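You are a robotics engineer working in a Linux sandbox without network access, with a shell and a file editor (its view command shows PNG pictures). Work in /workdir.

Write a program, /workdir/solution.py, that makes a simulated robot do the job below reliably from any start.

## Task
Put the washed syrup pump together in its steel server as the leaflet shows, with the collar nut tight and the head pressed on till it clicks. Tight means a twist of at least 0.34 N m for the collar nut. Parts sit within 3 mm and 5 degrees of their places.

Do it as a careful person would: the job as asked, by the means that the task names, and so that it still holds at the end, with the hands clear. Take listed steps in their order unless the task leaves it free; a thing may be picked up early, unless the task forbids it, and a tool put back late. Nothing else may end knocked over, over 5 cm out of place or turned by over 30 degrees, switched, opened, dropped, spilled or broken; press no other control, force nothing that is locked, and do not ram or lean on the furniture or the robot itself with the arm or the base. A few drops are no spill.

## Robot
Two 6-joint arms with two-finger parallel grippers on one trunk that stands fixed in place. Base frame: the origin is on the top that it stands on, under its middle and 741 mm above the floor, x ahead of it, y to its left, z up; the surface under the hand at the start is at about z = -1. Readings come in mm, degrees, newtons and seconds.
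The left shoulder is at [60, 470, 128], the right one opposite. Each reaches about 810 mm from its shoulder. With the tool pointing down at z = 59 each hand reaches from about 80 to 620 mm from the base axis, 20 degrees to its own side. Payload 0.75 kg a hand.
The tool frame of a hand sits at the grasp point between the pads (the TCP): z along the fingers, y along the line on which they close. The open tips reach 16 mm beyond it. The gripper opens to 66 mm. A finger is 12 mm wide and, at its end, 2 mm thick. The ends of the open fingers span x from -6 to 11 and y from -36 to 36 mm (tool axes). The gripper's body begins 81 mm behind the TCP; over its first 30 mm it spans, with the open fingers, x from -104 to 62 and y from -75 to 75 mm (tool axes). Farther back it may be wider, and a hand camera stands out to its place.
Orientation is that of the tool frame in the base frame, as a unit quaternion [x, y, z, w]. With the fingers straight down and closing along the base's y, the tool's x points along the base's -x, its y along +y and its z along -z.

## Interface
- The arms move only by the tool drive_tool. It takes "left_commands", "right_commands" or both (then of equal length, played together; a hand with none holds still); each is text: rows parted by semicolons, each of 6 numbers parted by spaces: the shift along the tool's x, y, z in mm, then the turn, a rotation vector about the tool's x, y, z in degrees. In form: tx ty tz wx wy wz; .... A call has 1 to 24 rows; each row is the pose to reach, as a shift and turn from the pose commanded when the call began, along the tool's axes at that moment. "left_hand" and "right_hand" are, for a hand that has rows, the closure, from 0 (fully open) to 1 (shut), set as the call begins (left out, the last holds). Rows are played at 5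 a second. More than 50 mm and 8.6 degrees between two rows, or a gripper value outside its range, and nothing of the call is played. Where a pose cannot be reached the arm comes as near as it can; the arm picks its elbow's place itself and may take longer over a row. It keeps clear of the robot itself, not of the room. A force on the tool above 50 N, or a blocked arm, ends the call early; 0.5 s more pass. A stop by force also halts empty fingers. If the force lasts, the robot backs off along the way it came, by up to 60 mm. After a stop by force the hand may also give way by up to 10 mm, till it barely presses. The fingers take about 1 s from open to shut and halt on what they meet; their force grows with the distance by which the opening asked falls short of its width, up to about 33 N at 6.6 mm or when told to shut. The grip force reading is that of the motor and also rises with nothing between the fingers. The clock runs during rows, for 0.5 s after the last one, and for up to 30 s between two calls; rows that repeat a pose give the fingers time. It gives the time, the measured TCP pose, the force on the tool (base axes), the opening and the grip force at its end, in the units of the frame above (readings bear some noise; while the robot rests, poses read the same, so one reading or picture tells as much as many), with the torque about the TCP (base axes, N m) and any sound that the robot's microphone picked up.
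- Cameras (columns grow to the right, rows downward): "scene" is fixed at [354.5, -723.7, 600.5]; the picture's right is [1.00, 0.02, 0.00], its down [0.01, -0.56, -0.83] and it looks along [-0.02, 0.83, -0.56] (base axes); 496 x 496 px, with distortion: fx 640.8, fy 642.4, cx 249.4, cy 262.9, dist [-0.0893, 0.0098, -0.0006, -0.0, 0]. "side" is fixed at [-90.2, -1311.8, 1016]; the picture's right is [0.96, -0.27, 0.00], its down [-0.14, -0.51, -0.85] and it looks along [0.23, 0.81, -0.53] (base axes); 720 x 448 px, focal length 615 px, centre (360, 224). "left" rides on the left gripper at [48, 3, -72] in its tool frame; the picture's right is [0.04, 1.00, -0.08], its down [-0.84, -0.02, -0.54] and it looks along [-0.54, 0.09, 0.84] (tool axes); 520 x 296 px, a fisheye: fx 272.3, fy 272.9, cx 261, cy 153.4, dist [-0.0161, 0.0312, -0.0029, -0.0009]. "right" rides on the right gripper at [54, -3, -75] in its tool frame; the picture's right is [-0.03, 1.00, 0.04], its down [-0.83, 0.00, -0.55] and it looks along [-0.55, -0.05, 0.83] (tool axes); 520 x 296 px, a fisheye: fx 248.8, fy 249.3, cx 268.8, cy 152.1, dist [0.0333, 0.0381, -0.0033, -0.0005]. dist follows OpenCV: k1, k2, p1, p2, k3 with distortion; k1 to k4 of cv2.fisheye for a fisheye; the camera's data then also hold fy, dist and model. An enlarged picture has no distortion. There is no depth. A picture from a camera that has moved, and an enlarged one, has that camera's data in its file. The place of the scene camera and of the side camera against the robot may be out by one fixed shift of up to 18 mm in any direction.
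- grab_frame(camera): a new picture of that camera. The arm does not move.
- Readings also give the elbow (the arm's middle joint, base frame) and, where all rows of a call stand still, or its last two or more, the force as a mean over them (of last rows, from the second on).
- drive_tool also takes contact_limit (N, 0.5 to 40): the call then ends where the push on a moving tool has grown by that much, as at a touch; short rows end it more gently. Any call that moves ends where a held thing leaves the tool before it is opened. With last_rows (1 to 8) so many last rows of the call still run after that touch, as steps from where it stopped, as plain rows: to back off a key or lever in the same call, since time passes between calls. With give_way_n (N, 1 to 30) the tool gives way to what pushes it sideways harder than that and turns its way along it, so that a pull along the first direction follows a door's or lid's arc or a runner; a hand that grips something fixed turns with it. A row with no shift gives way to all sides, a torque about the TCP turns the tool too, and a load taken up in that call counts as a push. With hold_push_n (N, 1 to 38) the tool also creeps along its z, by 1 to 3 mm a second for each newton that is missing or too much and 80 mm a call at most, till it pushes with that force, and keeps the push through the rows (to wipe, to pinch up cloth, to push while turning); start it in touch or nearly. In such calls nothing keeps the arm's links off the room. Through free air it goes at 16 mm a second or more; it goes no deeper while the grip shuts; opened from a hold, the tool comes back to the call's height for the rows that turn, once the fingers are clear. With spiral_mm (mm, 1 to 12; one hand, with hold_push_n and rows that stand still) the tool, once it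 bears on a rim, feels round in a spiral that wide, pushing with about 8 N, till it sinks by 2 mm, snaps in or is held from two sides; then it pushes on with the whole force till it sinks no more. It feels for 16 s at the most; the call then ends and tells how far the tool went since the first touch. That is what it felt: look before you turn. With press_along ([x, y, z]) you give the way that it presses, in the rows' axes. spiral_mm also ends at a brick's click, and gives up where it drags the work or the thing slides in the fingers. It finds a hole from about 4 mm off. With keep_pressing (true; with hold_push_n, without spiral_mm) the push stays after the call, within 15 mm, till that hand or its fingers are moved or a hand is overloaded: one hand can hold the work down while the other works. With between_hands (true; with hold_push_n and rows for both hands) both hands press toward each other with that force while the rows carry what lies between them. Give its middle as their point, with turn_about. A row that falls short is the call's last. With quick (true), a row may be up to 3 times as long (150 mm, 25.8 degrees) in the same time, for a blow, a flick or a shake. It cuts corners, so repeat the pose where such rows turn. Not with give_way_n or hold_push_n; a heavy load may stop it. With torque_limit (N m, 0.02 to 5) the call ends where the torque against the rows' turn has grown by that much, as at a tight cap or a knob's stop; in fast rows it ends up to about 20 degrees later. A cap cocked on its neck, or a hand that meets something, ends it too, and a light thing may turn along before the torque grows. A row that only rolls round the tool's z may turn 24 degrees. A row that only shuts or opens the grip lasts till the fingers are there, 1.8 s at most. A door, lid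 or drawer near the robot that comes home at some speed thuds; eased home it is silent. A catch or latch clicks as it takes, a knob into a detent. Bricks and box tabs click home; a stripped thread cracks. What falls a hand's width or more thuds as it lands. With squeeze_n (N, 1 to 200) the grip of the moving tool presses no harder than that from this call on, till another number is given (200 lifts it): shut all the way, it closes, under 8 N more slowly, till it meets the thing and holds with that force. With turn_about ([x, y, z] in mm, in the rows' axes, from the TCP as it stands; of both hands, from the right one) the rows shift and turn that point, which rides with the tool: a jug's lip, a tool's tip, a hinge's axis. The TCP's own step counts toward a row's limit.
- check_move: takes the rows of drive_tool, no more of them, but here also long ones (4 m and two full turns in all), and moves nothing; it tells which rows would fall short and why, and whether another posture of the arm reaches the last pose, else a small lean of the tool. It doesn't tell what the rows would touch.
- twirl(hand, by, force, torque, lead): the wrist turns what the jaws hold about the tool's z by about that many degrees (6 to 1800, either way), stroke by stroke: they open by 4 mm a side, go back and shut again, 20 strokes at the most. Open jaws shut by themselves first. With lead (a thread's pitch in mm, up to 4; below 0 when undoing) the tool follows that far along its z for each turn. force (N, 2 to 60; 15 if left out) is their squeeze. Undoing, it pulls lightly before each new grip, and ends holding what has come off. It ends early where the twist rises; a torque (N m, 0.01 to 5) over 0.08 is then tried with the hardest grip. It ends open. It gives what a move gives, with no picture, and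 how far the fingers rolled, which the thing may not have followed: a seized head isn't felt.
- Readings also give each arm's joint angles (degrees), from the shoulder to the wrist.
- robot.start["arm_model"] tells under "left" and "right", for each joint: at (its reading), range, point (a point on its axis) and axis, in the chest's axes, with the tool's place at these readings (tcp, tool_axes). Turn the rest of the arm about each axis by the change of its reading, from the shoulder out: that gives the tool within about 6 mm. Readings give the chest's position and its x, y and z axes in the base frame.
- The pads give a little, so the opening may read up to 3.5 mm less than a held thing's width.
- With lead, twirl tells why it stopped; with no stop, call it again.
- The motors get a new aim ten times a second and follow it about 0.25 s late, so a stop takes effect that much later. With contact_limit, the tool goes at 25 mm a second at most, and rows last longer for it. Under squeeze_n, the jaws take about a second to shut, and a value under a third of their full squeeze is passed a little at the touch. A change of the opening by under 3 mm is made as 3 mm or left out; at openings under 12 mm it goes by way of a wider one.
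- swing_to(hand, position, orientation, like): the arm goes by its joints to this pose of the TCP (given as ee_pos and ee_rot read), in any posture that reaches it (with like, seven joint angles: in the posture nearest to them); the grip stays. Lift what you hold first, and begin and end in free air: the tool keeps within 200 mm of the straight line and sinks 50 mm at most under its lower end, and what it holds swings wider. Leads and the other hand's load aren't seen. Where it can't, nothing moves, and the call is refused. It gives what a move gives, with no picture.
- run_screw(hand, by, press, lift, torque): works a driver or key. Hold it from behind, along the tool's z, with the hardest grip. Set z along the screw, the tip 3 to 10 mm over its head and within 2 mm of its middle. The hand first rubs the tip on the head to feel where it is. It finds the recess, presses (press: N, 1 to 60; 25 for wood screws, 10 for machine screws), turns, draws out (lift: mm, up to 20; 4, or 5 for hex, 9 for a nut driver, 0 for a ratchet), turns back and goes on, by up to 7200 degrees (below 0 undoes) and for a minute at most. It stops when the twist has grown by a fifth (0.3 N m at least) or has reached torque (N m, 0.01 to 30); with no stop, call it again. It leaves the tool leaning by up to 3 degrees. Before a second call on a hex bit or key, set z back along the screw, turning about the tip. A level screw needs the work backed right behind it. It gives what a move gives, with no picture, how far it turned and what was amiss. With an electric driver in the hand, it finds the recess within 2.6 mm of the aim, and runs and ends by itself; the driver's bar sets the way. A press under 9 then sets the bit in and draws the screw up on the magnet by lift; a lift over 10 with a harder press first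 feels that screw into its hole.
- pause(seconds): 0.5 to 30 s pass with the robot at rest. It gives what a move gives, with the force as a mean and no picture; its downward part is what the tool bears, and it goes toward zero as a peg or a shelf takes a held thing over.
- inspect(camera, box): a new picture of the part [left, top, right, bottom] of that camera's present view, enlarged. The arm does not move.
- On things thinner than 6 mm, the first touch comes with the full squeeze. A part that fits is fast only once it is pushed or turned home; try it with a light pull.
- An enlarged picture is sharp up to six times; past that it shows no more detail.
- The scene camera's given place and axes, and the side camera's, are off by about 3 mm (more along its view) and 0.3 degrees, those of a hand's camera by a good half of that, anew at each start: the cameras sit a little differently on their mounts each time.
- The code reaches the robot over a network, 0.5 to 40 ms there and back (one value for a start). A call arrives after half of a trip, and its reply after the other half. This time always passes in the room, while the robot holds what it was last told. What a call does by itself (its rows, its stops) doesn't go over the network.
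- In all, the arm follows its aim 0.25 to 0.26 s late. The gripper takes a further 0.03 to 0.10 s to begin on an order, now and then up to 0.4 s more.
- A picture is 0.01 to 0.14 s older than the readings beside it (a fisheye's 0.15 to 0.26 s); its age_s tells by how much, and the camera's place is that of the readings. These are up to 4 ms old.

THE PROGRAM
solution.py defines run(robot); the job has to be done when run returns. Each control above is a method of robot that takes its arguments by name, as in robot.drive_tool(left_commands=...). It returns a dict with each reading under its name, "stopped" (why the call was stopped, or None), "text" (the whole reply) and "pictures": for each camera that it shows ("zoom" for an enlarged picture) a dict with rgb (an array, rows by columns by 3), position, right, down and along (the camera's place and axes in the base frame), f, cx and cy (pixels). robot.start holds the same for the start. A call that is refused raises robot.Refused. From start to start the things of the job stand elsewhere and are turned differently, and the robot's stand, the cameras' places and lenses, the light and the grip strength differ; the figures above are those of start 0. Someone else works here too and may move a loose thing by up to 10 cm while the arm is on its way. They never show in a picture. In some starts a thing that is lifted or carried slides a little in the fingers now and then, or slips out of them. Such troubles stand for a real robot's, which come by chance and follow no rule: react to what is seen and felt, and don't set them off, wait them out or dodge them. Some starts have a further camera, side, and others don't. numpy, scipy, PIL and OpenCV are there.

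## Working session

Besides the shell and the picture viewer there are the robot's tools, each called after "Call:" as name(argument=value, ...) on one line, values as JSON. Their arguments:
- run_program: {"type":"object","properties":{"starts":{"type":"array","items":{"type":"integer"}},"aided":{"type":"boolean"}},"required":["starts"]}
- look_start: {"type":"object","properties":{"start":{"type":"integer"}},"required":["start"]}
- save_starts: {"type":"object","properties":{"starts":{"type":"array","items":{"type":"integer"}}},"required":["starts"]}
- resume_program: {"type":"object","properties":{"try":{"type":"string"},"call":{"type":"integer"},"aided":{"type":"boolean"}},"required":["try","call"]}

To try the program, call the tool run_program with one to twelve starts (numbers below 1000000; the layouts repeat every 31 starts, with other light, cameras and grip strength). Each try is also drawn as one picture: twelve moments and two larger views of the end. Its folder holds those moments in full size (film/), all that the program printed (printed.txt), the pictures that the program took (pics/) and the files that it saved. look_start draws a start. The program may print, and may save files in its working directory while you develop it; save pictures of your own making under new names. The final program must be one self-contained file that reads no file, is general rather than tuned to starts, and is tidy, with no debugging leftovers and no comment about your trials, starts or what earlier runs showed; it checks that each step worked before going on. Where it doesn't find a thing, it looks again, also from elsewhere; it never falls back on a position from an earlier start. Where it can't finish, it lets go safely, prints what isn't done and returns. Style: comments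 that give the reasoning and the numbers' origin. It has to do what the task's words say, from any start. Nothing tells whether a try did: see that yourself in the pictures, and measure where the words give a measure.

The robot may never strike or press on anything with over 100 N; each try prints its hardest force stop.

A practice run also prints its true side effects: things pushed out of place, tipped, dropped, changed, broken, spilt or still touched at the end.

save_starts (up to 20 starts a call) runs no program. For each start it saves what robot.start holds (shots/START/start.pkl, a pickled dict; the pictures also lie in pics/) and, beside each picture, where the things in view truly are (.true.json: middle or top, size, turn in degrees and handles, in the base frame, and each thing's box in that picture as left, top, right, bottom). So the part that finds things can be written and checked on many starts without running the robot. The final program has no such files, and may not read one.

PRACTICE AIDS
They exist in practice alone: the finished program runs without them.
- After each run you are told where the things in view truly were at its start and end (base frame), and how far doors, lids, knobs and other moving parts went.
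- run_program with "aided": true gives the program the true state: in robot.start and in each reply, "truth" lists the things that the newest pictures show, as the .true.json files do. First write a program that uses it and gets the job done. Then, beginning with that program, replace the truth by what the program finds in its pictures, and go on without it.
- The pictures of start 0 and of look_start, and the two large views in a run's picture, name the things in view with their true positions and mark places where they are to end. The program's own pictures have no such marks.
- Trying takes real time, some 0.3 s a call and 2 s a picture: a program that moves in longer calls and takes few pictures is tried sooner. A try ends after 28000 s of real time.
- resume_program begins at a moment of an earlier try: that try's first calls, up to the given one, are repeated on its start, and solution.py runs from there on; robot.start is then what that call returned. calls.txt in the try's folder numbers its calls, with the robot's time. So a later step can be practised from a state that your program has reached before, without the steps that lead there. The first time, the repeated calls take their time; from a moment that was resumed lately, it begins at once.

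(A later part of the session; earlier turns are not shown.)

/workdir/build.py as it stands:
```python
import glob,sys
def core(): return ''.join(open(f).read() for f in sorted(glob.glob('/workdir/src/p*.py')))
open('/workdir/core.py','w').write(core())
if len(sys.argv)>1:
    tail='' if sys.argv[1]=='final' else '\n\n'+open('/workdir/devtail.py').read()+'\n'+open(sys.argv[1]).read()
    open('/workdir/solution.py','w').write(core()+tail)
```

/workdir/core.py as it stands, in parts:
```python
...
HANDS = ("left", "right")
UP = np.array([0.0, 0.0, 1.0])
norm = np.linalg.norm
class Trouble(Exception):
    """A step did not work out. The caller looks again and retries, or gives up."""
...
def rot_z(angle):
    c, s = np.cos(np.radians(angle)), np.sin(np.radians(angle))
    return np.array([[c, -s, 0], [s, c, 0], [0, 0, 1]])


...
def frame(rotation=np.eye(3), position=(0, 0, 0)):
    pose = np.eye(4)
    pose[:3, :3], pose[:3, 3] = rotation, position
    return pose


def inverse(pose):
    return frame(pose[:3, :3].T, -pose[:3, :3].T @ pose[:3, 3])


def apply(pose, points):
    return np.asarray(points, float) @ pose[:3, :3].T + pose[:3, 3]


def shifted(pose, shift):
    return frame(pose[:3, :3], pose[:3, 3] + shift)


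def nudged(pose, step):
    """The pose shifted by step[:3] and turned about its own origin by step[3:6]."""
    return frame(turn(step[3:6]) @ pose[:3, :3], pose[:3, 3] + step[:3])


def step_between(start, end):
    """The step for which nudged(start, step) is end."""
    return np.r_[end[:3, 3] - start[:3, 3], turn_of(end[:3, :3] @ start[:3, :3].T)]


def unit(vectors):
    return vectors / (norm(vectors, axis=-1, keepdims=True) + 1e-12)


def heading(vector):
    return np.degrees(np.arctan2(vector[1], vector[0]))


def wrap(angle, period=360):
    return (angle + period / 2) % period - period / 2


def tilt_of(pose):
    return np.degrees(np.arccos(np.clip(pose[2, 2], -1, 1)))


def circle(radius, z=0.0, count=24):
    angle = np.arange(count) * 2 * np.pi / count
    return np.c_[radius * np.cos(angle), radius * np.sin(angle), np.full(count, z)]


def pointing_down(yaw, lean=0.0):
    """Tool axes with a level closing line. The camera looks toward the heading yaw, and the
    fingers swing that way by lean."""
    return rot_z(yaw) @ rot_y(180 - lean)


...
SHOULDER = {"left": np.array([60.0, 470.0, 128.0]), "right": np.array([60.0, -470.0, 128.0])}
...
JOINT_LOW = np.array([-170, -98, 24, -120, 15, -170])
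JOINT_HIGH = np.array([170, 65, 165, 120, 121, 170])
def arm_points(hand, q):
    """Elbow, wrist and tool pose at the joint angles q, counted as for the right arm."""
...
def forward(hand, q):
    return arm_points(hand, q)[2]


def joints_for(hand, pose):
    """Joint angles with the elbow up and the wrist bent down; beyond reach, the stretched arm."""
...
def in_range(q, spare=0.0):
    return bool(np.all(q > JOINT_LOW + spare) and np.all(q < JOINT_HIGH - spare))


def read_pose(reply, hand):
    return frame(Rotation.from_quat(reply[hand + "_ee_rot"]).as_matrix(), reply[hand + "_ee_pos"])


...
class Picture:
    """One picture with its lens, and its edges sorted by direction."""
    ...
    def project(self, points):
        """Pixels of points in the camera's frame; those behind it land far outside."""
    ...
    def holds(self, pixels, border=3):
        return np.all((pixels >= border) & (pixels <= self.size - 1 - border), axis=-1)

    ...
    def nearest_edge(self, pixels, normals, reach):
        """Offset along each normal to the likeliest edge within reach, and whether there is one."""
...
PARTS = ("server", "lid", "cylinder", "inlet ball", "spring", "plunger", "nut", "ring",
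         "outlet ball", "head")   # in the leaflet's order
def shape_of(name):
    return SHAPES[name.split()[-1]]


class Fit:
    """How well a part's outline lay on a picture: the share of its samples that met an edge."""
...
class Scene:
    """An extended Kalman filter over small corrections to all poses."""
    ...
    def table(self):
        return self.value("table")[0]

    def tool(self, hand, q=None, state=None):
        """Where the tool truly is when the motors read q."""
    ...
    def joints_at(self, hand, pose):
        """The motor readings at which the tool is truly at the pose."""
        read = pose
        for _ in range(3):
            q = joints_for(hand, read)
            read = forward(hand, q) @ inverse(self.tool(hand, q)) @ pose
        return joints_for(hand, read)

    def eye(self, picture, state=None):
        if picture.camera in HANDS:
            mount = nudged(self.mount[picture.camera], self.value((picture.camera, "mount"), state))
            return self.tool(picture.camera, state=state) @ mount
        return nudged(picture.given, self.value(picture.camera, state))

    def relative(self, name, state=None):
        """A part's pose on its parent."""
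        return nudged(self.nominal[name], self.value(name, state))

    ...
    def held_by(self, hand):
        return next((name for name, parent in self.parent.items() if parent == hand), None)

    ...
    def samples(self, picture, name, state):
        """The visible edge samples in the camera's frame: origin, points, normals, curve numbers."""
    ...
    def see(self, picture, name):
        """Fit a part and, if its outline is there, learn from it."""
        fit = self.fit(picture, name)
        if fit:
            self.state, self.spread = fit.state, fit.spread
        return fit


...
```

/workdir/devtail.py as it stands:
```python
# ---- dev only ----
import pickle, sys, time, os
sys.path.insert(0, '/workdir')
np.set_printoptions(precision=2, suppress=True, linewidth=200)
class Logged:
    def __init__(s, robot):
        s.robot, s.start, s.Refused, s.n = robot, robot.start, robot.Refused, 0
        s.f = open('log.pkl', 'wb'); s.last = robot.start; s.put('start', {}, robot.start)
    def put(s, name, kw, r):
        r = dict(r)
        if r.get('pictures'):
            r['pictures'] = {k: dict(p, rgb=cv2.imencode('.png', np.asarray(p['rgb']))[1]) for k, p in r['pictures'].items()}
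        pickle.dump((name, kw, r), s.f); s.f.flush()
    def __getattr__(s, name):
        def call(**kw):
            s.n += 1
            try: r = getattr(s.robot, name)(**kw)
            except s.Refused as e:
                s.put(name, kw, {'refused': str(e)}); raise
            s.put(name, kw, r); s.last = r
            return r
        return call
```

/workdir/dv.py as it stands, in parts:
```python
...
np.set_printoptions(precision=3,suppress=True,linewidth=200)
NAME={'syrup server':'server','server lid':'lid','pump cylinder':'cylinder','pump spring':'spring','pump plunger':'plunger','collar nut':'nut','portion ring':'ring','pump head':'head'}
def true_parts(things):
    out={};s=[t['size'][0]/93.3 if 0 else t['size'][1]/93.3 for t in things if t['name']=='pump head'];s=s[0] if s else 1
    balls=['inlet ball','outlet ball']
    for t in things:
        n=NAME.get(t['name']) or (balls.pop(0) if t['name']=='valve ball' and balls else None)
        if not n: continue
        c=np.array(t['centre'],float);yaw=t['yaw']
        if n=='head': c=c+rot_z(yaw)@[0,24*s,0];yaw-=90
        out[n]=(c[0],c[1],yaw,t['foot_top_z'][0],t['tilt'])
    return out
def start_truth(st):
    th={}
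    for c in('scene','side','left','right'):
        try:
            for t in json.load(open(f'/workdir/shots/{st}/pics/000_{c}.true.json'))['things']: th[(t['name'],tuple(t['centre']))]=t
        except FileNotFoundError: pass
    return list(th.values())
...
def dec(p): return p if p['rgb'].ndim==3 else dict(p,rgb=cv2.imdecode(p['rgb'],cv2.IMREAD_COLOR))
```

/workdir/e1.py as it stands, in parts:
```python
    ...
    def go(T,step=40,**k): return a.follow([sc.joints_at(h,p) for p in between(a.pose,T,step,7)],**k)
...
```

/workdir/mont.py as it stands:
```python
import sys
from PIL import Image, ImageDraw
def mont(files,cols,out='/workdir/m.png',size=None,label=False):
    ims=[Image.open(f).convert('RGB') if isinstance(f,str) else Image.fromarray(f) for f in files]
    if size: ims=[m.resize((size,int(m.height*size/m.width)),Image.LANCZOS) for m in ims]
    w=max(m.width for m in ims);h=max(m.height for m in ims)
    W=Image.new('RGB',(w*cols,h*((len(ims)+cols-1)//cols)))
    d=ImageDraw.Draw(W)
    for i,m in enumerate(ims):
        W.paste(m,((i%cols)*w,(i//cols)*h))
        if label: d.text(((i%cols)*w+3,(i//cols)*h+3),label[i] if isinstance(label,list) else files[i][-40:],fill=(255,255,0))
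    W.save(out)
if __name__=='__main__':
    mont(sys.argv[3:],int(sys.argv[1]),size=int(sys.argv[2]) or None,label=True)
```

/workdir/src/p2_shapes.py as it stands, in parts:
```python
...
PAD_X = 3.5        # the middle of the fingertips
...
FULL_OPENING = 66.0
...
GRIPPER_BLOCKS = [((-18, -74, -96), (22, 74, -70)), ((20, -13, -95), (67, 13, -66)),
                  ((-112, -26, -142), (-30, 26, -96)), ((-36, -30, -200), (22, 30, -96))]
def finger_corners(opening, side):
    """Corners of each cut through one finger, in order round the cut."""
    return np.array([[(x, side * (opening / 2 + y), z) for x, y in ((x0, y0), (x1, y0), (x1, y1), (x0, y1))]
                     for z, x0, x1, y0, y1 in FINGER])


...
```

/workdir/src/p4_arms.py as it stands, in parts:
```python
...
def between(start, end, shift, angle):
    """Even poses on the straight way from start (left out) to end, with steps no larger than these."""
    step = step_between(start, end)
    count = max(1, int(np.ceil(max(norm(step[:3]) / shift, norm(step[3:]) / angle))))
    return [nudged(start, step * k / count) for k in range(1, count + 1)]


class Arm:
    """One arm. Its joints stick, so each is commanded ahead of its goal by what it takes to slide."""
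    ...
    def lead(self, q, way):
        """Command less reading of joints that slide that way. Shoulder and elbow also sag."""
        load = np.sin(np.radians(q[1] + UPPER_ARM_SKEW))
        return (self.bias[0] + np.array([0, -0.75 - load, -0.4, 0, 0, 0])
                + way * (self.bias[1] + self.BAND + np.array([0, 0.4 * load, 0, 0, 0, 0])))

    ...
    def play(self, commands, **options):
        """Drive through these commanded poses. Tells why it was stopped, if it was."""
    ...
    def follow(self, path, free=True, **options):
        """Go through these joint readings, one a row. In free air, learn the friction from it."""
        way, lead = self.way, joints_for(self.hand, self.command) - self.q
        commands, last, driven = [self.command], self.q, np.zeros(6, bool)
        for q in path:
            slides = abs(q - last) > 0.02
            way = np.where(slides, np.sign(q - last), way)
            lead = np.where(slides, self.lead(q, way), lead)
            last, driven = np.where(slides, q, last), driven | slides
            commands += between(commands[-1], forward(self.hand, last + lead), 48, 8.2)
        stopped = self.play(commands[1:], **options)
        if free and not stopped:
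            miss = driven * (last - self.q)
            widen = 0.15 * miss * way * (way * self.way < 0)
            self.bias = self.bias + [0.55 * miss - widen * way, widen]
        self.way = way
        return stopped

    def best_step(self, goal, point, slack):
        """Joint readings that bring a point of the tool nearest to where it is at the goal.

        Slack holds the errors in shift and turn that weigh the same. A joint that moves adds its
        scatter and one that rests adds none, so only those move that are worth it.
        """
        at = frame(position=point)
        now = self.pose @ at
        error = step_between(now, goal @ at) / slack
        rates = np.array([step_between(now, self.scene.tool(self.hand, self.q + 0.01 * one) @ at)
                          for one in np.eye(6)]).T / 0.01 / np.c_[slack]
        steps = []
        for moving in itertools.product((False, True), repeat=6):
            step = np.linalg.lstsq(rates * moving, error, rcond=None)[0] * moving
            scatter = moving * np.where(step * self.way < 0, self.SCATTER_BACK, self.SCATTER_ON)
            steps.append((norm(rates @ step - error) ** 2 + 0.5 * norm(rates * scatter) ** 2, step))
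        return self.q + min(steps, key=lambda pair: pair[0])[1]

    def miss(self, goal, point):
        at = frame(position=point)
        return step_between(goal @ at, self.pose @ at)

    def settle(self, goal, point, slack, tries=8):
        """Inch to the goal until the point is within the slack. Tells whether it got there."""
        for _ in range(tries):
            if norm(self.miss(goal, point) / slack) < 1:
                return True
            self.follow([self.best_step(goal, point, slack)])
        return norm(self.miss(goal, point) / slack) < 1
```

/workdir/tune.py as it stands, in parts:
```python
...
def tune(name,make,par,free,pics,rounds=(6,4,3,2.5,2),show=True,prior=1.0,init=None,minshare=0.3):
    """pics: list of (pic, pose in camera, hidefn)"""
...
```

```bash
cd /workdir
python3 - <<'E'
s=open('src/p4_arms.py').read()
s=s.replace('''        for moving in itertools.product((False, True), repeat=6):
            step''','''        for moving in list(itertools.product((False, True), repeat=6))[1:]:
            step''')
s=s.replace('''        stopped = self.play(commands[1:], **options)
        if free and not stopped:''','''        stopped = self.play(commands[1:], **options)
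        if stopped:
            # The command then lies about where the tool got to, by a rule that is not told exactly.
            self.command = forward(self.hand, self.q + self.lead(self.q, way * 0.5))
        elif free:''')
s=s.replace('''    def best_step(self''','''    def glide(self, goal, step=35, **options):
        """Move the tool straight to a true pose."""
        return self.follow([self.scene.joints_at(self.hand, pose) for pose in between(self.pose, goal, step, 7)],
                           **options)

    def grip(self, opening, force=200):
        """Open or shut the fingers. They take a second, and up to 0.5 s to begin."""
        closure = float(np.clip(1 - opening / FULL_OPENING, 0, 1))
        self.play([self.command] * 5, squeeze_n=force, **{self.hand + "_hand": closure})

    def best_step(self''')
open('src/p4_arms.py','w').write(s)
E
cat > src/p5_plan.py <<'E'


# ---------------------------------------------------------------------------------------------
# Planning: what is in the way, how to take a part, and how to get there
# ---------------------------------------------------------------------------------------------

def block_points(low, high, spacing=14):
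    """Points on the faces of a box."""
    axes = [np.linspace(a, b, int((b - a) / spacing) + 2) for a, b in zip(low, high)]
    grid = np.array(list(itertools.product(*axes)))
    return grid[np.any((grid == low) | (grid == high), axis=1)]


BODY_POINTS = np.vstack([block_points(*block) for block in GRIPPER_BLOCKS])


def finger_points(opening):
    points = []
    for side in (1, -1):
        for low, high in itertools.pairwise(finger_corners(opening, side)):
            cuts = np.linspace(low, high, int((low[0, 2] - high[0, 2]) / 7) + 2)
            points += [*cuts, *(cuts + np.roll(cuts, 1, axis=1)) / 2]
    return np.vstack(points)


class Wedge:
    """A leaflet on its easel. The pose's origin is the middle of its foot, x points into it."""

    SLANT = 17.0   # of its face from the vertical

    def __init__(self, pose, width):
        self.pose, self.width = pose, width
        self.back = inverse(pose)

    def distance(self, points):
        x, y, z = apply(self.back, points).T
        slant = np.radians(self.SLANT)
        # Its height and depth are 0.63 and 0.46 of its width.
        return np.max([z * np.sin(slant) - x * np.cos(slant), abs(y) - self.width / 2,
                       z - 0.64 * self.width, x - 0.47 * self.width], axis=0)


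class Post:
    """Anything else in the way, as an upright cylinder."""

    def __init__(self, x, y, radius, top):
        self.middle, self.radius, self.top = np.array([x, y]), radius, top

    def distance(self, points):
        return np.maximum(norm(points[:, :2] - self.middle, axis=1) - self.radius, points[:, 2] - self.top)


class Grasp:
    """How a part is taken: across this width, with its axis at this height lying this far
    beyond the TCP, best at this lean of the tool, and with this squeeze."""

    def __init__(self, width, height, depth, lean, force):
        self.width, self.height, self.depth, self.lean, self.force = width, height, depth, lean, force


GRASPS = {
    "lid": Grasp(43.4, 21.0, 9.0, 10, 200), "cylinder": Grasp(43.0, 95.5, 10.0, 15, 25),
    "ball": Grasp(12.7, 6.35, 12.0, 0, 15), "spring": Grasp(24.0, 35.0, 8.0, 15, 12),
    "plunger": Grasp(17.8, 91.0, 6.0, 15, 20), "nut": Grasp(54.6, 13.0, 9.0, 0, 200),
    "ring": Grasp(29.2, 7.0, 11.5, 5, 15), "head": Grasp(45.0, 21.5, 10.0, 10, 200),
}


class Seat:
    """Where a part ends: on which part and how high its foot is on that one; how high its foot
    is when it enters, and when it is let go."""

    def __init__(self, parent, rest, entry, release):
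        self.parent, self.rest, self.entry, self.release = parent, rest, entry, release


SEATS = {
    "lid": Seat("server", 90.8, 97.8, 90.8),
    "cylinder": Seat("lid", -61.5, 29.7, -59.0),
    "inlet ball": Seat("cylinder", 5.0, 99.8, 92.0),
    "spring": Seat("cylinder", 12.0, 99.8, 76.0),
    "plunger": Seat("cylinder", 55.0, 99.8, 58.0),
    "nut": Seat("lid", 19.4, 78.0, 29.0),
    "ring": Seat("nut", 22.4, 53.0, 24.0),
    "outlet ball": Seat("plunger", 80.0, 101.8, 100.0),
    "head": Seat("plunger", 85.0, 101.8, 95.0),
}


def grasp_of(name):
    return GRASPS[name.split()[-1]]


class Planner:
    """Checks poses against the reach of the arms and against all that stands on the table."""

    LEANS = (0, 5, 10, 15, 20, 26, 32, 38)
    BACK_OFF = 45.0   # along the fingers: there the camera has the part in full view, and near

    def __init__(self, scene):
        self.scene = scene
        # The camera mast at the origin and the feet of the arms.
        self.fixtures = [Post(0, 0, 50, 1000), *(Post(*SHOULDER[hand][:2], 75, 100) for hand in HANDS)]
        self.clutter = []

    def distance(self, points, but=()):
        """From each point to the nearest thing, the table and things in the hands aside."""
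        gap = np.full(len(points), 60.0)
        low, high = points.min(axis=0) - 60, points.max(axis=0) + 60
        for name, parent in self.scene.parent.items():
            if name not in but and parent not in HANDS:
                pose, shape = self.scene.pose(name), shape_of(name)
                if np.all(pose[:3, 3] > low - 105) and np.all(pose[:3, 3] < high + 105):
                    gap = np.minimum(gap, shape.distance(apply(inverse(pose), points) / self.scene.scale))
        for thing in (*self.fixtures, *self.clutter):
            gap = np.minimum(gap, thing.distance(points))
        return gap

    def room(self, hand, pose, opening, touching=(), load=None):
        """The least gap around gripper, forearm and load; the fingers may touch the named parts.

        What is far from the fingertips is known less well and counts as 6 mm nearer.
        """
        elbow, wrist, _ = arm_points(hand, joints_for(hand, pose))
        near = finger_points(opening) if load is None else np.vstack([finger_points(opening), load])
        body = apply(pose, BODY_POINTS)
        return min(self.distance(apply(pose, near), touching).min(),
                   self.distance(body).min() - 6, body[:, 2].min() - self.scene.table - 6,
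                   self.distance(np.linspace(wrist, elbow, 8)).min() - 38)

    def strain(self, hand, poses):
        """How awkward the poses are for the arm: 0 is easy, and beyond its range infinite."""
        q = np.array([self.scene.joints_at(hand, pose) for pose in poses])
        spare = np.minimum(q - JOINT_LOW, JOINT_HIGH - q).min()
        return np.inf if spare < 0 else max(0, 1 - spare / 15) ** 2 + (abs(q[:, 3]).max() / 70) ** 2

    def tool_at(self, name, place, yaw, lean):
        """The tool's pose when it holds the part upright with its foot at the place."""
        grasp, axes = grasp_of(name), pointing_down(yaw, lean)
        return frame(axes, place + grasp.height * self.scene.scale * UP - axes @ (PAD_X, 0, grasp.depth))

    def opening_for(self, name):
        return min(FULL_OPENING, grasp_of(name).width + 18)

    def pick_cost(self, hand, name, place, yaw, lean):
        pose = self.tool_at(name, place, yaw, lean)
        back = shifted(pose, -self.BACK_OFF * pose[:3, 2])
        poses = [pose, nudged(pose, step_between(pose, back) / 2), back, shifted(pose, 40 * UP)]
        cost = self.strain(hand, poses)
        if cost < np.inf:
            room = min(self.room(hand, p, self.opening_for(name), (name,)) for p in poses)
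            cost += np.inf if room < 2.5 else 6 / (room - 1)
        return cost

    def seat_place(self, name, height):
        """Where a part's foot is at this height over the part that takes it."""
        stack, link = 0.0, SEATS[name].parent
        while self.scene.parent.get(link) in (None, "table", *HANDS) and link != "server":
            stack, link = stack + SEATS[link].rest, SEATS[link].parent
        return self.scene.points(link, (0, 0, stack + height))

    def place_cost(self, hand, name, yaw, lean):
        seat = SEATS[name]
        poses = [self.tool_at(name, self.seat_place(name, height), yaw, lean)
                 for height in (seat.entry + 22, seat.release)]
        cost = self.strain(hand, poses)
        if cost < np.inf:
            room = min(self.room(hand, pose, self.opening_for(name), PARTS) for pose in poses)
            cost += np.inf if room < 5 else 6 / (room - 1)
        return cost

    def yaws(self, hand, place):
        return heading(place - SHOULDER[hand]) + np.arange(-120, 121, 15)

    def grips(self, name, hands=HANDS):
        """All ways to take a part where it stands: (cost, hand, yaw, lean), the best first."""
        pose = self.scene.pose(name)
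        ways = []
        for hand in hands:
            for yaw, lean in itertools.product(self.yaws(hand, pose[:3, 3]), self.LEANS):
                # The head's spout has to pass between the fingers.
                if name != "head" or abs(wrap(heading(pose[:, 0]) - yaw, 180)) < 32:
                    cost = (self.pick_cost(hand, name, pose[:3, 3], yaw, lean)
                            + ((lean - grasp_of(name).lean) / 22) ** 2
                            + (wrap(yaw - heading(pose[:3, 3] - SHOULDER[hand])) / 150) ** 2)
                    ways.append((cost, hand, yaw, lean))
        return sorted(way for way in ways if way[0] < np.inf)

    def place_yaw(self, hand, name, lean, twist):
        """The best yaw of the tool at the seat, with its cost. Twist is the part's yaw less the
        tool's: lid and spout have to lie square to the server."""
        server = self.scene.pose("server")
        outward = heading(server[:3, 3] - SHOULDER[hand])
        if name in ("lid", "head"):
            yaws = outward + wrap(heading(server[:, 0]) - twist - outward + np.arange(0, 360, 90))
        else:
            yaws = self.yaws(hand, server[:3, 3])
        return min((self.place_cost(hand, name, yaw, lean) + ((yaw - outward) / 100) ** 2, yaw) for yaw in yaws)

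    def direct(self, name):
        """The best way for one hand to take a part and seat it, or None."""
        best, known = (np.inf, None), {}
        for cost, hand, yaw, lean in self.grips(name):
            if cost > best[0]:
                break
            twist = heading(self.scene.pose(name)[:, 0]) - yaw if name in ("lid", "head") else 0
            if (hand, lean, twist) not in known:
                known[hand, lean, twist] = self.place_yaw(hand, name, lean, twist)[0]
            best = min(best, (cost + known[hand, lean, twist], (hand, yaw, lean)), key=lambda pair: pair[0])
        return best[1]

    def load_points(self, hand):
        name = self.scene.held_by(hand)
        return None if name is None else apply(self.scene.relative(name), self.scene.scale * shape_of(name).skin)

    def within_reach(self, hand, pose):
        """The pose, drawn in toward the shoulder or pushed out as far as its reach demands."""
        outward = unit((pose[:3, 3] - SHOULDER[hand]) * (1, 1, 0))
        for shift in (0, *itertools.chain(*((-d, d) for d in range(10, 250, 10)))):
            if in_range(self.scene.joints_at(hand, shifted(pose, shift * outward))):
                return shifted(pose, shift * outward)
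        return None

    def route(self, hand, goal):
        """Poses up, round the shoulder and down to the goal, no higher than needed."""
        start, load = self.scene.tool(hand), self.load_points(hand)
        opening = self.scene.opening[hand]
        wanted = min(22, *(self.room(hand, pose, opening, load=load) - 2 for pose in (start, goal)))
        best = (-np.inf, None)
        for height in max(start[2, 3], goal[2, 3]) + np.arange(0, 260, 30):
            tops = [self.within_reach(hand, shifted(pose, (height - pose[2, 3]) * UP)) for pose in (start, goal)]
            if tops[0] is None or tops[1] is None:
                continue
            across = [self.within_reach(hand, pose) for pose in arc(hand, *tops)]
            if any(pose is None for pose in across):
                continue
            legs = [between(start, tops[0], 30, 7), across, between(tops[1], goal, 30, 7)]
            gaps = [min(self.room(hand, pose, opening, load=load) for pose in leg) for leg in legs]
            # The arm trails its rows and cuts corners, so the way across needs more room.
            lowest = min(apply(pose, finger_points(opening) if load is None else load)[:, 2].min() for pose in across)
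            spare = min(gaps[0] - wanted, gaps[2] - wanted, gaps[1] - 22, lowest - self.scene.table - 35)
            best = max(best, (spare, legs), key=lambda pair: pair[0])
            if spare >= 0:
                break
        if best[0] < -14:
            raise Trouble(f"no clear way for the {hand} hand")
        return best[1]


def arc(hand, start, end):
    """Poses between two others, swinging round the shoulder as the arm itself does."""
    foot = frame(position=SHOULDER[hand])
    angles = [heading(pose[:3, 3] - SHOULDER[hand]) for pose in (start, end)]
    first, last = (inverse(foot @ frame(rot_z(a))) @ pose for a, pose in zip(angles, (start, end)))
    spins = [heading(-pose[:3, 0]) for pose in (first, last)]
    first, last = (frame(rot_z(-spin) @ pose[:3, :3], pose[:3, 3]) for spin, pose in zip(spins, (first, last)))
    step, swing, spin = step_between(first, last), angles[1] - angles[0], spins[1] - spins[0]
    length = norm(step[:3]) + np.radians(abs(swing)) * max(first[0, 3], last[0, 3])
    count = int(max(length / 38, (abs(swing + spin) + norm(step[3:])) / 7)) + 1
    return [foot @ frame(rot_z(angles[0] + share * swing))
            @ nudged(nudged(first, share * step), np.r_[0, 0, 0, 0, 0, spins[0] + share * spin])
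            for share in np.arange(1, count + 1) / count]
E
cat > src/p7_job.py <<'E'


# ---------------------------------------------------------------------------------------------
# The job
# ---------------------------------------------------------------------------------------------

def report(*words):
    print(*words)


class Job:
    """Looks, takes and seats the parts one by one."""

    def __init__(self, robot):
        self.robot, self.scene = robot, Scene(robot.start)
        self.arms = {hand: Arm(robot, self.scene, hand) for hand in HANDS}
        self.plan = Planner(self.scene)
        self.lenses = {camera: Picture(camera, data) for camera, data in robot.start["pictures"].items()}
        for hand in HANDS:
            self.scene.see(self.lenses[hand], hand)

    # ----- looking -----

    def zoom(self, camera, points, margin=8):
        """An enlarged picture that holds these points, or None if the camera does not see them."""
        lens = self.lenses[camera]
        pixels = lens.project(apply(inverse(self.scene.eye(lens)), points))
        pixels = pixels[lens.holds(pixels, -25)]
        if not len(pixels):
            return None
        middle = (pixels.min(axis=0) + pixels.max(axis=0)) / 2
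        half = max(np.ptp(pixels, axis=0).max() / 2 + margin, lens.size[0] / 12)   # sharp up to six times
        low, high = np.maximum(middle - half, 0), np.minimum(middle + half, lens.size)
        reply = self.robot.inspect(camera=camera, box=[int(v) for v in (*low, *high)])
        return Picture(camera, reply["pictures"]["zoom"])

    def see_all(self, picture, first=()):
        """Fit the named parts and then all others that show, the plainest first."""
        counts = {name: len(self.scene.samples(picture, name, self.scene.state)[1]) for name in self.scene.parent}
        order = sorted(counts, key=lambda name: (name.endswith(("ball", "spring")), name not in first, -counts[name]))
        return {name: self.scene.see(picture, name) for name in order if counts[name] >= 20 or name in first}

    def look(self, camera, *names, points=None, margin=10):
        if points is None:
            points = np.vstack([self.scene.points(name, shape_of(name).skin) for name in names])
        picture = self.zoom(camera, points, margin)
        return dict.fromkeys(names, Fit()) if picture is None else self.see_all(picture, names)

    def look_wide(self, camera, *names):
        return self.see_all(Picture(camera, self.robot.grab_frame(camera=camera)["pictures"][camera]), names)

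    # ----- moving -----

    def travel(self, arm, goal):
        for leg in self.plan.route(arm.hand, goal):
            if norm(step_between(arm.pose, leg[-1])) > 3:
                stopped = arm.follow([self.scene.joints_at(arm.hand, pose) for pose in leg])
                if stopped:
                    raise Trouble(stopped)

    def park(self, arm):
        side = np.sign(SHOULDER[arm.hand][1])
        self.travel(arm, frame(pointing_down(side * 25, 10), SHOULDER[arm.hand] + (220, side * 100, 170)))

    # ----- taking -----

    def take(self, name, arm, yaw, lean):
        scene, grasp = self.scene, grasp_of(name)

        def goal(back=0.0):
            pose = self.plan.tool_at(name, scene.pose(name)[:3, 3], yaw, lean)
            return shifted(pose, -back * pose[:3, 2])

        arm.grip(self.plan.opening_for(name))
        above = goal(self.plan.BACK_OFF + 30)
        self.travel(arm, self.plan.within_reach(arm.hand, shifted(above, max(0, 135 - above[2, 3]) * UP)))
        self.look_wide(arm.hand, name)
        arm.glide(goal(self.plan.BACK_OFF))
        if not self.look(arm.hand, name)[name]:
            raise Trouble(f"the {name} is not where it was")
        arm.glide(goal(12), step=15)
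        pad = (PAD_X, 0, grasp.depth)
        arm.settle(goal(6), pad, np.array([1.5, 1.5, 2, 2, 2, 3]))
        arm.settle(goal(), pad, np.array([1.0, 1.0, 1.0, 2, 2, 3]))
        arm.grip(0, grasp.force)
        report(name, "gripped", arm.opening, arm.reply[arm.hand + "_grasp_force"], arm.miss(goal(), pad))
        if not -4.5 < arm.opening - grasp.width * scene.scale < 2:
            raise Trouble(f"the fingers missed the {name}")
        held = inverse(arm.pose) @ scene.pose(name)
        middle = grasp.height * scene.scale * UP
        held[1, 3] -= apply(held, middle)[1]   # the fingers centre it
        scene.put(name, arm.hand, held, [1.2, 0.3, 1.2, 1.2, 2.5, 1.5], middle)
        arm.glide(shifted(arm.pose, 35 * UP), step=12)
        self.look(arm.hand, name)

    # ----- seating -----

    def holding(self, arm, name, place, yaw):
        """The tool's pose at which the part in the hand stands upright with its foot at the place."""
        held = self.scene.relative(name)
        up = held[:3, 2]   # in tool axes
        ahead = unit(np.cross((0, 1, 0), up))
        axes = rot_z(yaw) @ np.array([ahead, np.cross(up, ahead), up])
        return frame(axes, place - axes @ held[:3, 3])
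E
cat >> devtail.py <<'E'

NAME={'syrup server':'server','server lid':'lid','pump cylinder':'cylinder','pump spring':'spring','pump plunger':'plunger','collar nut':'nut','portion ring':'ring','pump head':'head'}
def aid(job):
    """places from the truth instead of the survey"""
    th=job.robot.start['truth'];sc=job.scene;balls=['inlet ball','outlet ball']
    s=[t['size'][1]/93.1 for t in th if t['name']=='pump head'];s=s[0] if s else 1
    for t in th:
        n=NAME.get(t['name']) or (balls.pop(0) if t['name']=='valve ball' and balls else None)
        c=np.array(t['centre'],float);yaw=t['yaw']
        if n=='head': c=c+rot_z(yaw)@[0,24*s,0];yaw-=90
        if n: sc.put(n,'table',frame(rot_z(yaw),(c[0],c[1],0)),[1,1,0,0,0,1])
        elif t['name']=='leaflet':
            R=rot_z(yaw+90);job.plan.clutter.append(Wedge(frame(R,np.r_[c[:2],t['foot_top_z'][0]]-R[:,0]*t['size'][1]/2),t['size'][0]))
        else:
            w,d=t['size'][:2];R=rot_z(yaw);r=min(w,d)/2
            for k in np.linspace(-1,1,int(max(w,d)/r)):
                p=c+k*R@([w/2-r,0,0] if w>d else [0,d/2-r,0]);job.plan.clutter.append(Post(p[0],p[1],r*1.2,t['foot_top_z'][1]))
def tr(job,name):
    k={v:k for k,v in NAME.items()}.get(name,'valve ball')
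    return [(t['centre'],t['yaw'],t['tilt'],t['foot_top_z']) for t in job.robot.last.get('truth',[]) if t['name']==k]
from dv import draw
_see_all=Job.see_all
def see_all(self,picture,first=()):
    r=_see_all(self,picture,first);n=self.robot.n
    print(f'  #{n}',picture.camera[0],' '.join(f"{k[:3]}:{100*f.share:.0f}/{f.surprise:.1f}{'' if f else '!'}" for k,f in r.items() if f.samples or k in first))
    im=picture.rgb.copy()
    for k in r:
        o,P,N,c=self.scene.samples(picture,k,self.scene.state)
        if not len(P): continue
        u=picture.project(P);d,f=picture.nearest_edge(u,N,2.0)
        for a,ok in zip(u,f&(abs(d)<1.3)): cv2.circle(im,tuple(int(v) for v in np.round(a*8)),7,((0,255,0) if r[k] else (255,255,0)) if ok else (255,0,255),-1,cv2.LINE_AA,3)
    cv2.imwrite(f'v{n:04d}.jpg',im[...,::-1],[1,92])
    return r
Job.see_all=see_all
E
sed -i '/^from dv import draw/d' devtail.py
cat > e3.py <<'E'
def run(robot):
    job=Job(Logged(robot));aid(job);sc=job.scene
    for name in ['cylinder','nut','ring','outlet ball','plunger','lid','head','spring']:
        t=time.time();g=job.plan.grips(name);print(name,g[0],round(time.time()-t,1))
        _,h,yaw,lean=g[0];a=job.arms[h]
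        job.park(job.arms[[x for x in HANDS if x!=h][0]])
        p0=sc.pose(name)
        try: job.take(name,a,yaw,lean)
        except Trouble as e: print(e);a.grip(66);a.glide(shifted(a.pose,60*UP));continue
        print('held',step_between(sc.nominal[name],sc.relative(name)),'tilt',round(tilt_of(sc.pose(name)),1),'op',a.opening,tr(job,name),sc.pose(name)[:3,3])
        T=job.holding(a,name,p0[:3,3]*(1,1,0)+sc.table*UP,yaw);foot=sc.relative(name)[:3,3]
        a.glide(shifted(T,8*UP),12);a.settle(shifted(T,4*UP),foot,np.array([1,1,1.5,1,1,3.]));a.glide(shifted(T,-1*UP),free=False)
        print('down',a.miss(T,foot),a.reply[h+'_force'])
        P=sc.pose(name);a.grip(job.plan.opening_for(name));sc.put(name,'table',frame(rot_z(heading(P[:,0])),P[:3,3]*(1,1,0)),[1.5,1.5,0,0,0,3])
        a.glide(shifted(a.pose,-45*a.pose[:3,2]),15);job.look(h,name);print('left at',sc.pose(name)[:3,3]-P[:3,3],tr(job,name))
E
python3 build.py e3.py; cat > t12.py <<'E'
from dv import *
exec(open('devtail.py').read().split('def tr(')[0])
class R: pass
r=R();r.start=pickle.load(open('shots/0/start.pkl','rb'));r.start['truth']=start_truth(0)
job=Job(r);aid(job)
for n in PARTS[1:]:
    t=time.time();d=job.plan.direct(n);print(n,d,round(time.time()-t,1))
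t=time.time();print([len(l) for l in job.plan.route('right',frame(pointing_down(-25,10),SHOULDER['right']+(220,-100,170)))],time.time()-t)
E
python3 t12.py
```

```text
lid None 2.4
cylinder ('right', np.float64(51.26349061433454), 15) 1.8
inlet ball ('right', np.float64(24.908904791594324), 20) 2.6
spring None 1.8
plunger ('right', np.float64(64.8721758192439), 20) 2.3
nut ('right', np.float64(39.03818989633935), 0) 1.9
ring ('right', np.float64(19.4501724684944), 5) 2.4
outlet ball ('right', np.float64(70.77481467464881), 0) 3.7
head ('right', np.float64(32.48775078444962), 10) 1.6
[1, 16, 1] 0.041329145431518555
```

Call:
run_program(starts=[0], aided=true)

```text
start 0: the program ran to its end; ended at 184 s after 137 calls; force stops 0; side effects: none; picture: runs/012_start0/film.png
truly, at the start (base frame, mm): syrup server middle [210.0, -220.0, 48.0], turned 171.0 degrees; server lid middle [376.0, 213.0, 14.0], turned 129.0 degrees; pump cylinder middle [425.0, -15.0, 49.0], turned 98.0 degrees; valve ball middle [278.0, 126.0, 6.0], turned 143.0 degrees; pump spring middle [514.0, 163.0, 21.0], turned 98.0 degrees; pump plunger middle [325.0, 95.0, 50.0], turned 1.0 degrees; portion ring middle [374.0, -103.0, 6.0], turned -32.0 degrees; valve ball middle [211.0, -37.0, 6.0], turned 92.0 degrees; collar nut middle [409.0, -187.0, 10.0], turned -19.0 degrees; pump head middle [151.0, 29.0, 14.0], turned -66.0 degrees; ball rest middle [291.0, -3.0, 3.0], turned -94.0 degrees; leaflet middle [652.0, 49.0, 123.0], turned -87.0 degrees; scrap tray middle [334.0, -402.0, 9.0], turned -107.0 degrees; letter tile middle [293.0, 342.0, 6.0], turned -58.0 degrees; letter tile middle [206.0, 345.0, 6.0], turned -100.0 degrees; letter tile middle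 [385.0, 403.0, 6.0], turned 25.0 degrees
truly, at the end (base frame, mm): syrup server middle [210.0, -220.0, 48.0], turned 171.0 degrees; server lid middle [376.0, 213.0, 14.0], turned 129.0 degrees; pump cylinder middle [425.0, -15.0, 49.0], turned 98.0 degrees; valve ball middle [278.0, 126.0, 6.0], turned 143.0 degrees; pump spring middle [514.0, 163.0, 21.0], turned 98.0 degrees; pump plunger middle [326.0, 95.0, 50.0], turned 2.0 degrees; portion ring middle [374.0, -103.0, 6.0], turned -32.0 degrees; valve ball middle [212.0, -34.0, 6.0], turned 83.0 degrees; collar nut middle [409.0, -187.0, 10.0], turned -19.0 degrees; pump head middle [151.0, 29.0, 14.0], turned -66.0 degrees; leaflet middle [652.0, 49.0, 123.0], turned -87.0 degrees; letter tile middle [505.0, 380.0, 6.0], turned -75.0 degrees; letter tile middle [385.0, 403.0, 6.0], turned 25.0 degrees; letter tile middle [293.0, 342.0, 6.0], turned -58.0 degrees; ball rest middle [291.0, -3.0, 3.0], turned -94.0 degrees; letter tile middle [483.0, 483.0, 6.0], turned -74.0 degrees
8
  #14 r nut:99/1.4 rin:84/1.4 plu:68/2.9
  #16 r nut:85/1.3
nut gripped 53.5 32.7 [ 0.25 -0.89  0.29 -0.64  0.8   0.14]
  #26 r nut:75/4.8
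held [-1.73 -0.12 -5.28 -0.13 -0.04 -0.  ] tilt 0.3 op 53.5 [([408.0, -188.0, 43.0], -19.0, 0, [32.0, 55.0])] [ 408.88 -187.07   35.43]
down [ 1.2   1.38  6.1   0.42 -0.44 -0.31] [-2.8, -3.0, 20.7]
  #39 r nut:24/1.7!
left at [ 0.   0.  -6.1] [([409.0, -187.0, 10.0], -19.0, 0, [-1.0, 22.0])]
ring (np.float64(0.3259316764824953), 'right', np.float64(19.328546408840893), 5) 2.3
  #44 r rin:96/2.6 nut:98/5.4! plu:77/1.9 cyl:62/5.0 lid:77/5.9!
  #46 r rin:28/1.3!
the ring is not where it was
outlet ball (np.float64(0.28621662903926465), 'right', np.float64(70.77481467464881), 0) 3.5
  #53 r lid:79/1.4 rin:100/2.2 nut:100/1.6 hea:85/1.0 plu:45/2.0 cyl:80/2.0 out:41/0.6! inl:52/0.8
  #55 r out:50/0.8
outlet ball gripped 11.2 14.2 [-5.1   4.32  2.72 -1.15  0.66 -0.43]
  #70 r out:37/3.9!
held [0. 0. 0. 0. 0. 0.] tilt 0.6 op 11.2 [([278.0, 126.0, 6.0], 143.0, 0, [-1.0, 12.0]), ([208.0, -34.0, 31.0], 83.0, 56, [21.0, 42.0])] [207.24 -36.29  23.4 ]
down [ 0.66  1.4   0.09  0.28 -0.05 -0.25] [-0.6, -3.7, 17.1]
  #80 r out:62/2.6
left at [ 0.7   3.15 -0.48] [([278.0, 126.0, 6.0], 143.0, 0, [-1.0, 12.0]), ([212.0, -34.0, 6.0], 83.0, 58, [-5.0, 16.0])]
plunger (np.float64(0.2857142857142857), 'left', np.float64(-54.756376970335374), 15) 2.2
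  #87 l plu:92/1.4 cyl:77/2.8 nut:98/2.4 rin:82/1.3 hea:94/4.4 lid:100/3.4 spr:50/0.5 out:72/1.0
  #89 l plu:76/3.6
plunger gripped 16.5 18.0 [ 0.31 -0.34 -0.67 -0.37  0.26 -0.31]
  #95 l plu:71/3.2
held [-1.02 -0.14 -3.3   0.15  0.65 -0.05] tilt 1.2 op 16.5 [([325.0, 95.0, 81.0], 1.0, 0, [30.0, 132.0])] [323.81  95.97  29.93]
down [ 1.21 -1.29  3.35 -0.38 -0.28  0.62] [2.1, -3.0, 11.2]
  #106 l plu:63/3.3
left at [ 0.55  0.23 -2.54] [([326.0, 95.0, 50.0], 2.0, 0, [-1.0, 101.0])]
lid (np.float64(0.2877183075178365), 'left', np.float64(-39.04217528005577), 10) 1.8
  #110 l lid:49/3.8 plu:79/0.7 cyl:77/7.6! spr:44/2.2! inl:75/1.8
  #112 l lid:54/5.5! spr:60/4.2
the lid is not where it was
head (np.float64(0.3302421823207806), 'right', np.float64(47.49618087195496), 10) 1.3
  #121 r hea:77/4.5 lid:71/4.9 plu:66/5.1! rin:89/3.5 nut:97/1.0 spr:36/1.2! inl:52/0.1 out:58/0.1
  #123 r hea:94/5.2!
the head is not where it was
spring (np.float64(0.5000667873571778), 'left', np.float64(-49.0408158457782), 20) 1.7
  #133 l rin:82/1.1 cyl:88/3.7 spr:65/1.6
  #135 l spr:37/1.3!
the spring is not where it was
```

```bash
cd /workdir && cat runs/012_start0/printed.txt | cut -c1-230
```

```text
cylinder (np.float64(0.2857142857142857), 'right', np.float64(51.26349061433454), 15) 1.5
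  #6 r cyl:74/0.7 plu:85/1.1 lid:69/2.1 spr:42/1.3! inl:42/1.6!
  #8 r cyl:92/5.6!
the cylinder is not where it was
nut (np.float64(0.28633266113907463), 'right', np.float64(39.03818989633935), 0) 1.8
  #14 r nut:99/1.4 rin:84/1.4 plu:68/2.9
  #16 r nut:85/1.3
nut gripped 53.5 32.7 [ 0.25 -0.89  0.29 -0.64  0.8   0.14]
  #26 r nut:75/4.8
held [-1.73 -0.12 -5.28 -0.13 -0.04 -0.  ] tilt 0.3 op 53.5 [([408.0, -188.0, 43.0], -19.0, 0, [32.0, 55.0])] [ 408.88 -187.07   35.43]
down [ 1.2   1.38  6.1   0.42 -0.44 -0.31] [-2.8, -3.0, 20.7]
  #39 r nut:24/1.7!
left at [ 0.   0.  -6.1] [([409.0, -187.0, 10.0], -19.0, 0, [-1.0, 22.0])]
ring (np.float64(0.3259316764824953), 'right', np.float64(19.328546408840893), 5) 2.3
  #44 r rin:96/2.6 nut:98/5.4! plu:77/1.9 cyl:62/5.0 lid:77/5.9!
  #46 r rin:28/1.3!
the ring is not where it was
outlet ball (np.float64(0.28621662903926465), 'right', np.float64(70.77481467464881), 0) 3.5
  #53 r lid:79/1.4 rin:100/2.2 nut:100/1.6 hea:85/1.0 plu:45/2.0 cyl:80/2.0 out:41/0.6! inl:52/0.8
  #55 r out:50/0.8
outlet ball gripped 11.2 14.2 [-5.1   4.32  2.72 -1.15  0.66 -0.43]
  #70 r out:37/3.9!
held [0. 0. 0. 0. 0. 0.] tilt 0.6 op 11.2 [([278.0, 126.0, 6.0], 143.0, 0, [-1.0, 12.0]), ([208.0, -34.0, 31.0], 83.0, 56, [21.0, 42.0])] [207.24 -36.29  23.4 ]
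down [ 0.66  1.4   0.09  0.28 -0.05 -0.25] [-0.6, -3.7, 17.1]
  #80 r out:62/2.6
left at [ 0.7   3.15 -0.48] [([278.0, 126.0, 6.0], 143.0, 0, [-1.0, 12.0]), ([212.0, -34.0, 6.0], 83.0, 58, [-5.0, 16.0])]
plunger (np.float64(0.2857142857142857), 'left', np.float64(-54.756376970335374), 15) 2.2
  #87 l plu:92/1.4 cyl:77/2.8 nut:98/2.4 rin:82/1.3 hea:94/4.4 lid:100/3.4 spr:50/0.5 out:72/1.0
  #89 l plu:76/3.6
plunger gripped 16.5 18.0 [ 0.31 -0.34 -0.67 -0.37  0.26 -0.31]
  #95 l plu:71/3.2
held [-1.02 -0.14 -3.3   0.15  0.65 -0.05] tilt 1.2 op 16.5 [([325.0, 95.0, 81.0], 1.0, 0, [30.0, 132.0])] [323.81  95.97  29.93]
down [ 1.21 -1.29  3.35 -0.38 -0.28  0.62] [2.1, -3.0, 11.2]
  #106 l plu:63/3.3
left at [ 0.55  0.23 -2.54] [([326.0, 95.0, 50.0], 2.0, 0, [-1.0, 101.0])]
lid (np.float64(0.2877183075178365), 'left', np.float64(-39.04217528005577), 10) 1.8
  #110 l lid:49/3.8 plu:79/0.7 cyl:77/7.6! spr:44/2.2! inl:75/1.8
  #112 l lid:54/5.5! spr:60/4.2
the lid is not where it was
head (np.float64(0.3302421823207806), 'right', np.float64(47.49618087195496), 10) 1.3
  #121 r hea:77/4.5 lid:71/4.9 plu:66/5.1! rin:89/3.5 nut:97/1.0 spr:36/1.2! inl:52/0.1 out:58/0.1
  #123 r hea:94/5.2!
the head is not where it was
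spring (np.float64(0.5000667873571778), 'left', np.float64(-49.0408158457782), 20) 1.7
  #133 l rin:82/1.1 cyl:88/3.7 spr:65/1.6
  #135 l spr:37/1.3!
the spring is not where it was
```

```bash
cd /workdir && python3 - <<'E'
from dv import *
np.set_printoptions(precision=2)
L=load('012');sc=Scene({**L[0][2],'pictures':{k:dec(p) for k,p in L[0][2]['pictures'].items()}})
last=L[0][2]
for i,(n,k,r) in enumerate(L[1:60],1):
    if n=='drive_tool': last=r;continue
    c=k['camera'];p=Picture(c,dec(list(r['pictures'].values())[0]))
    print(i,n,step_between(read_pose(last,c)@sc.mount[c],p.given),p.data.get('age_s'),r.get('t'),last['t'],[x for x in r if x not in('pictures',)][:6],k.get('box'))
import glob
mont([f'runs/012_start0/v{i:04d}.jpg' for i in(6,8,16,26,39,46,55,70,89,95,112,123)],4,size=480)
E
```

```text
6 grab_frame [-0.56  0.27 -0.2  -0.03 -0.02  0.07] 0.194 None 14.0 ['stopped', 'text', 'taken', 'truth'] None
8 inspect [-0.31  0.46 -0.16  0.02  0.   -0.01] 0.182 None 15.4 ['stopped', 'text', '3.21 times; it has an f, cx and cy of its own', 'truth'] [215, 1, 353, 139]
14 grab_frame [-0.51  0.13 -0.21  0.08  0.01 -0.03] 0.207 None 24.6 ['stopped', 'text', 'taken', 'truth'] None
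16 inspect [-0.37  0.17 -0.11  0.05 -0.01  0.01] 0.188 None 26.0 ['stopped', 'text', '3.81 times; it has an f, cx and cy of its own', 'truth'] [224, 34, 348, 158]
26 inspect [-0.67  0.36 -0.23 -0.1  -0.01  0.04] 0.207 None 34.7 ['stopped', 'text', '2.85 times; it has an f, cx and cy of its own', 'truth'] [203, 52, 370, 219]
39 inspect [-0.62  0.13  0.12 -0.02 -0.05 -0.  ] 0.194 None 45.2 ['stopped', 'text', '3.74 times; it has an f, cx and cy of its own', 'truth'] [227, 45, 355, 173]
44 grab_frame [-0.33  0.42  0.14  0.06 -0.03 -0.06] 0.192 None 52.7 ['stopped', 'text', 'taken', 'truth'] None
46 inspect [-0.46  0.52  0.03  0.02 -0.04 -0.06] 0.186 None 54.1 ['stopped', 'text', '5.66 times; it has an f, cx and cy of its own', 'truth'] [243, 57, 329, 143]
53 grab_frame [-0.35 -0.11 -0.49  0.01  0.   -0.02] 0.176 None 66.4 ['stopped', 'text', 'taken', 'truth'] None
55 inspect [-0.61  0.09 -0.32 -0.02 -0.1  -0.  ] 0.177 None 68.0 ['stopped', 'text', '5.64 times; it has an f, cx and cy of its own', 'truth'] [242, 56, 329, 142]
```

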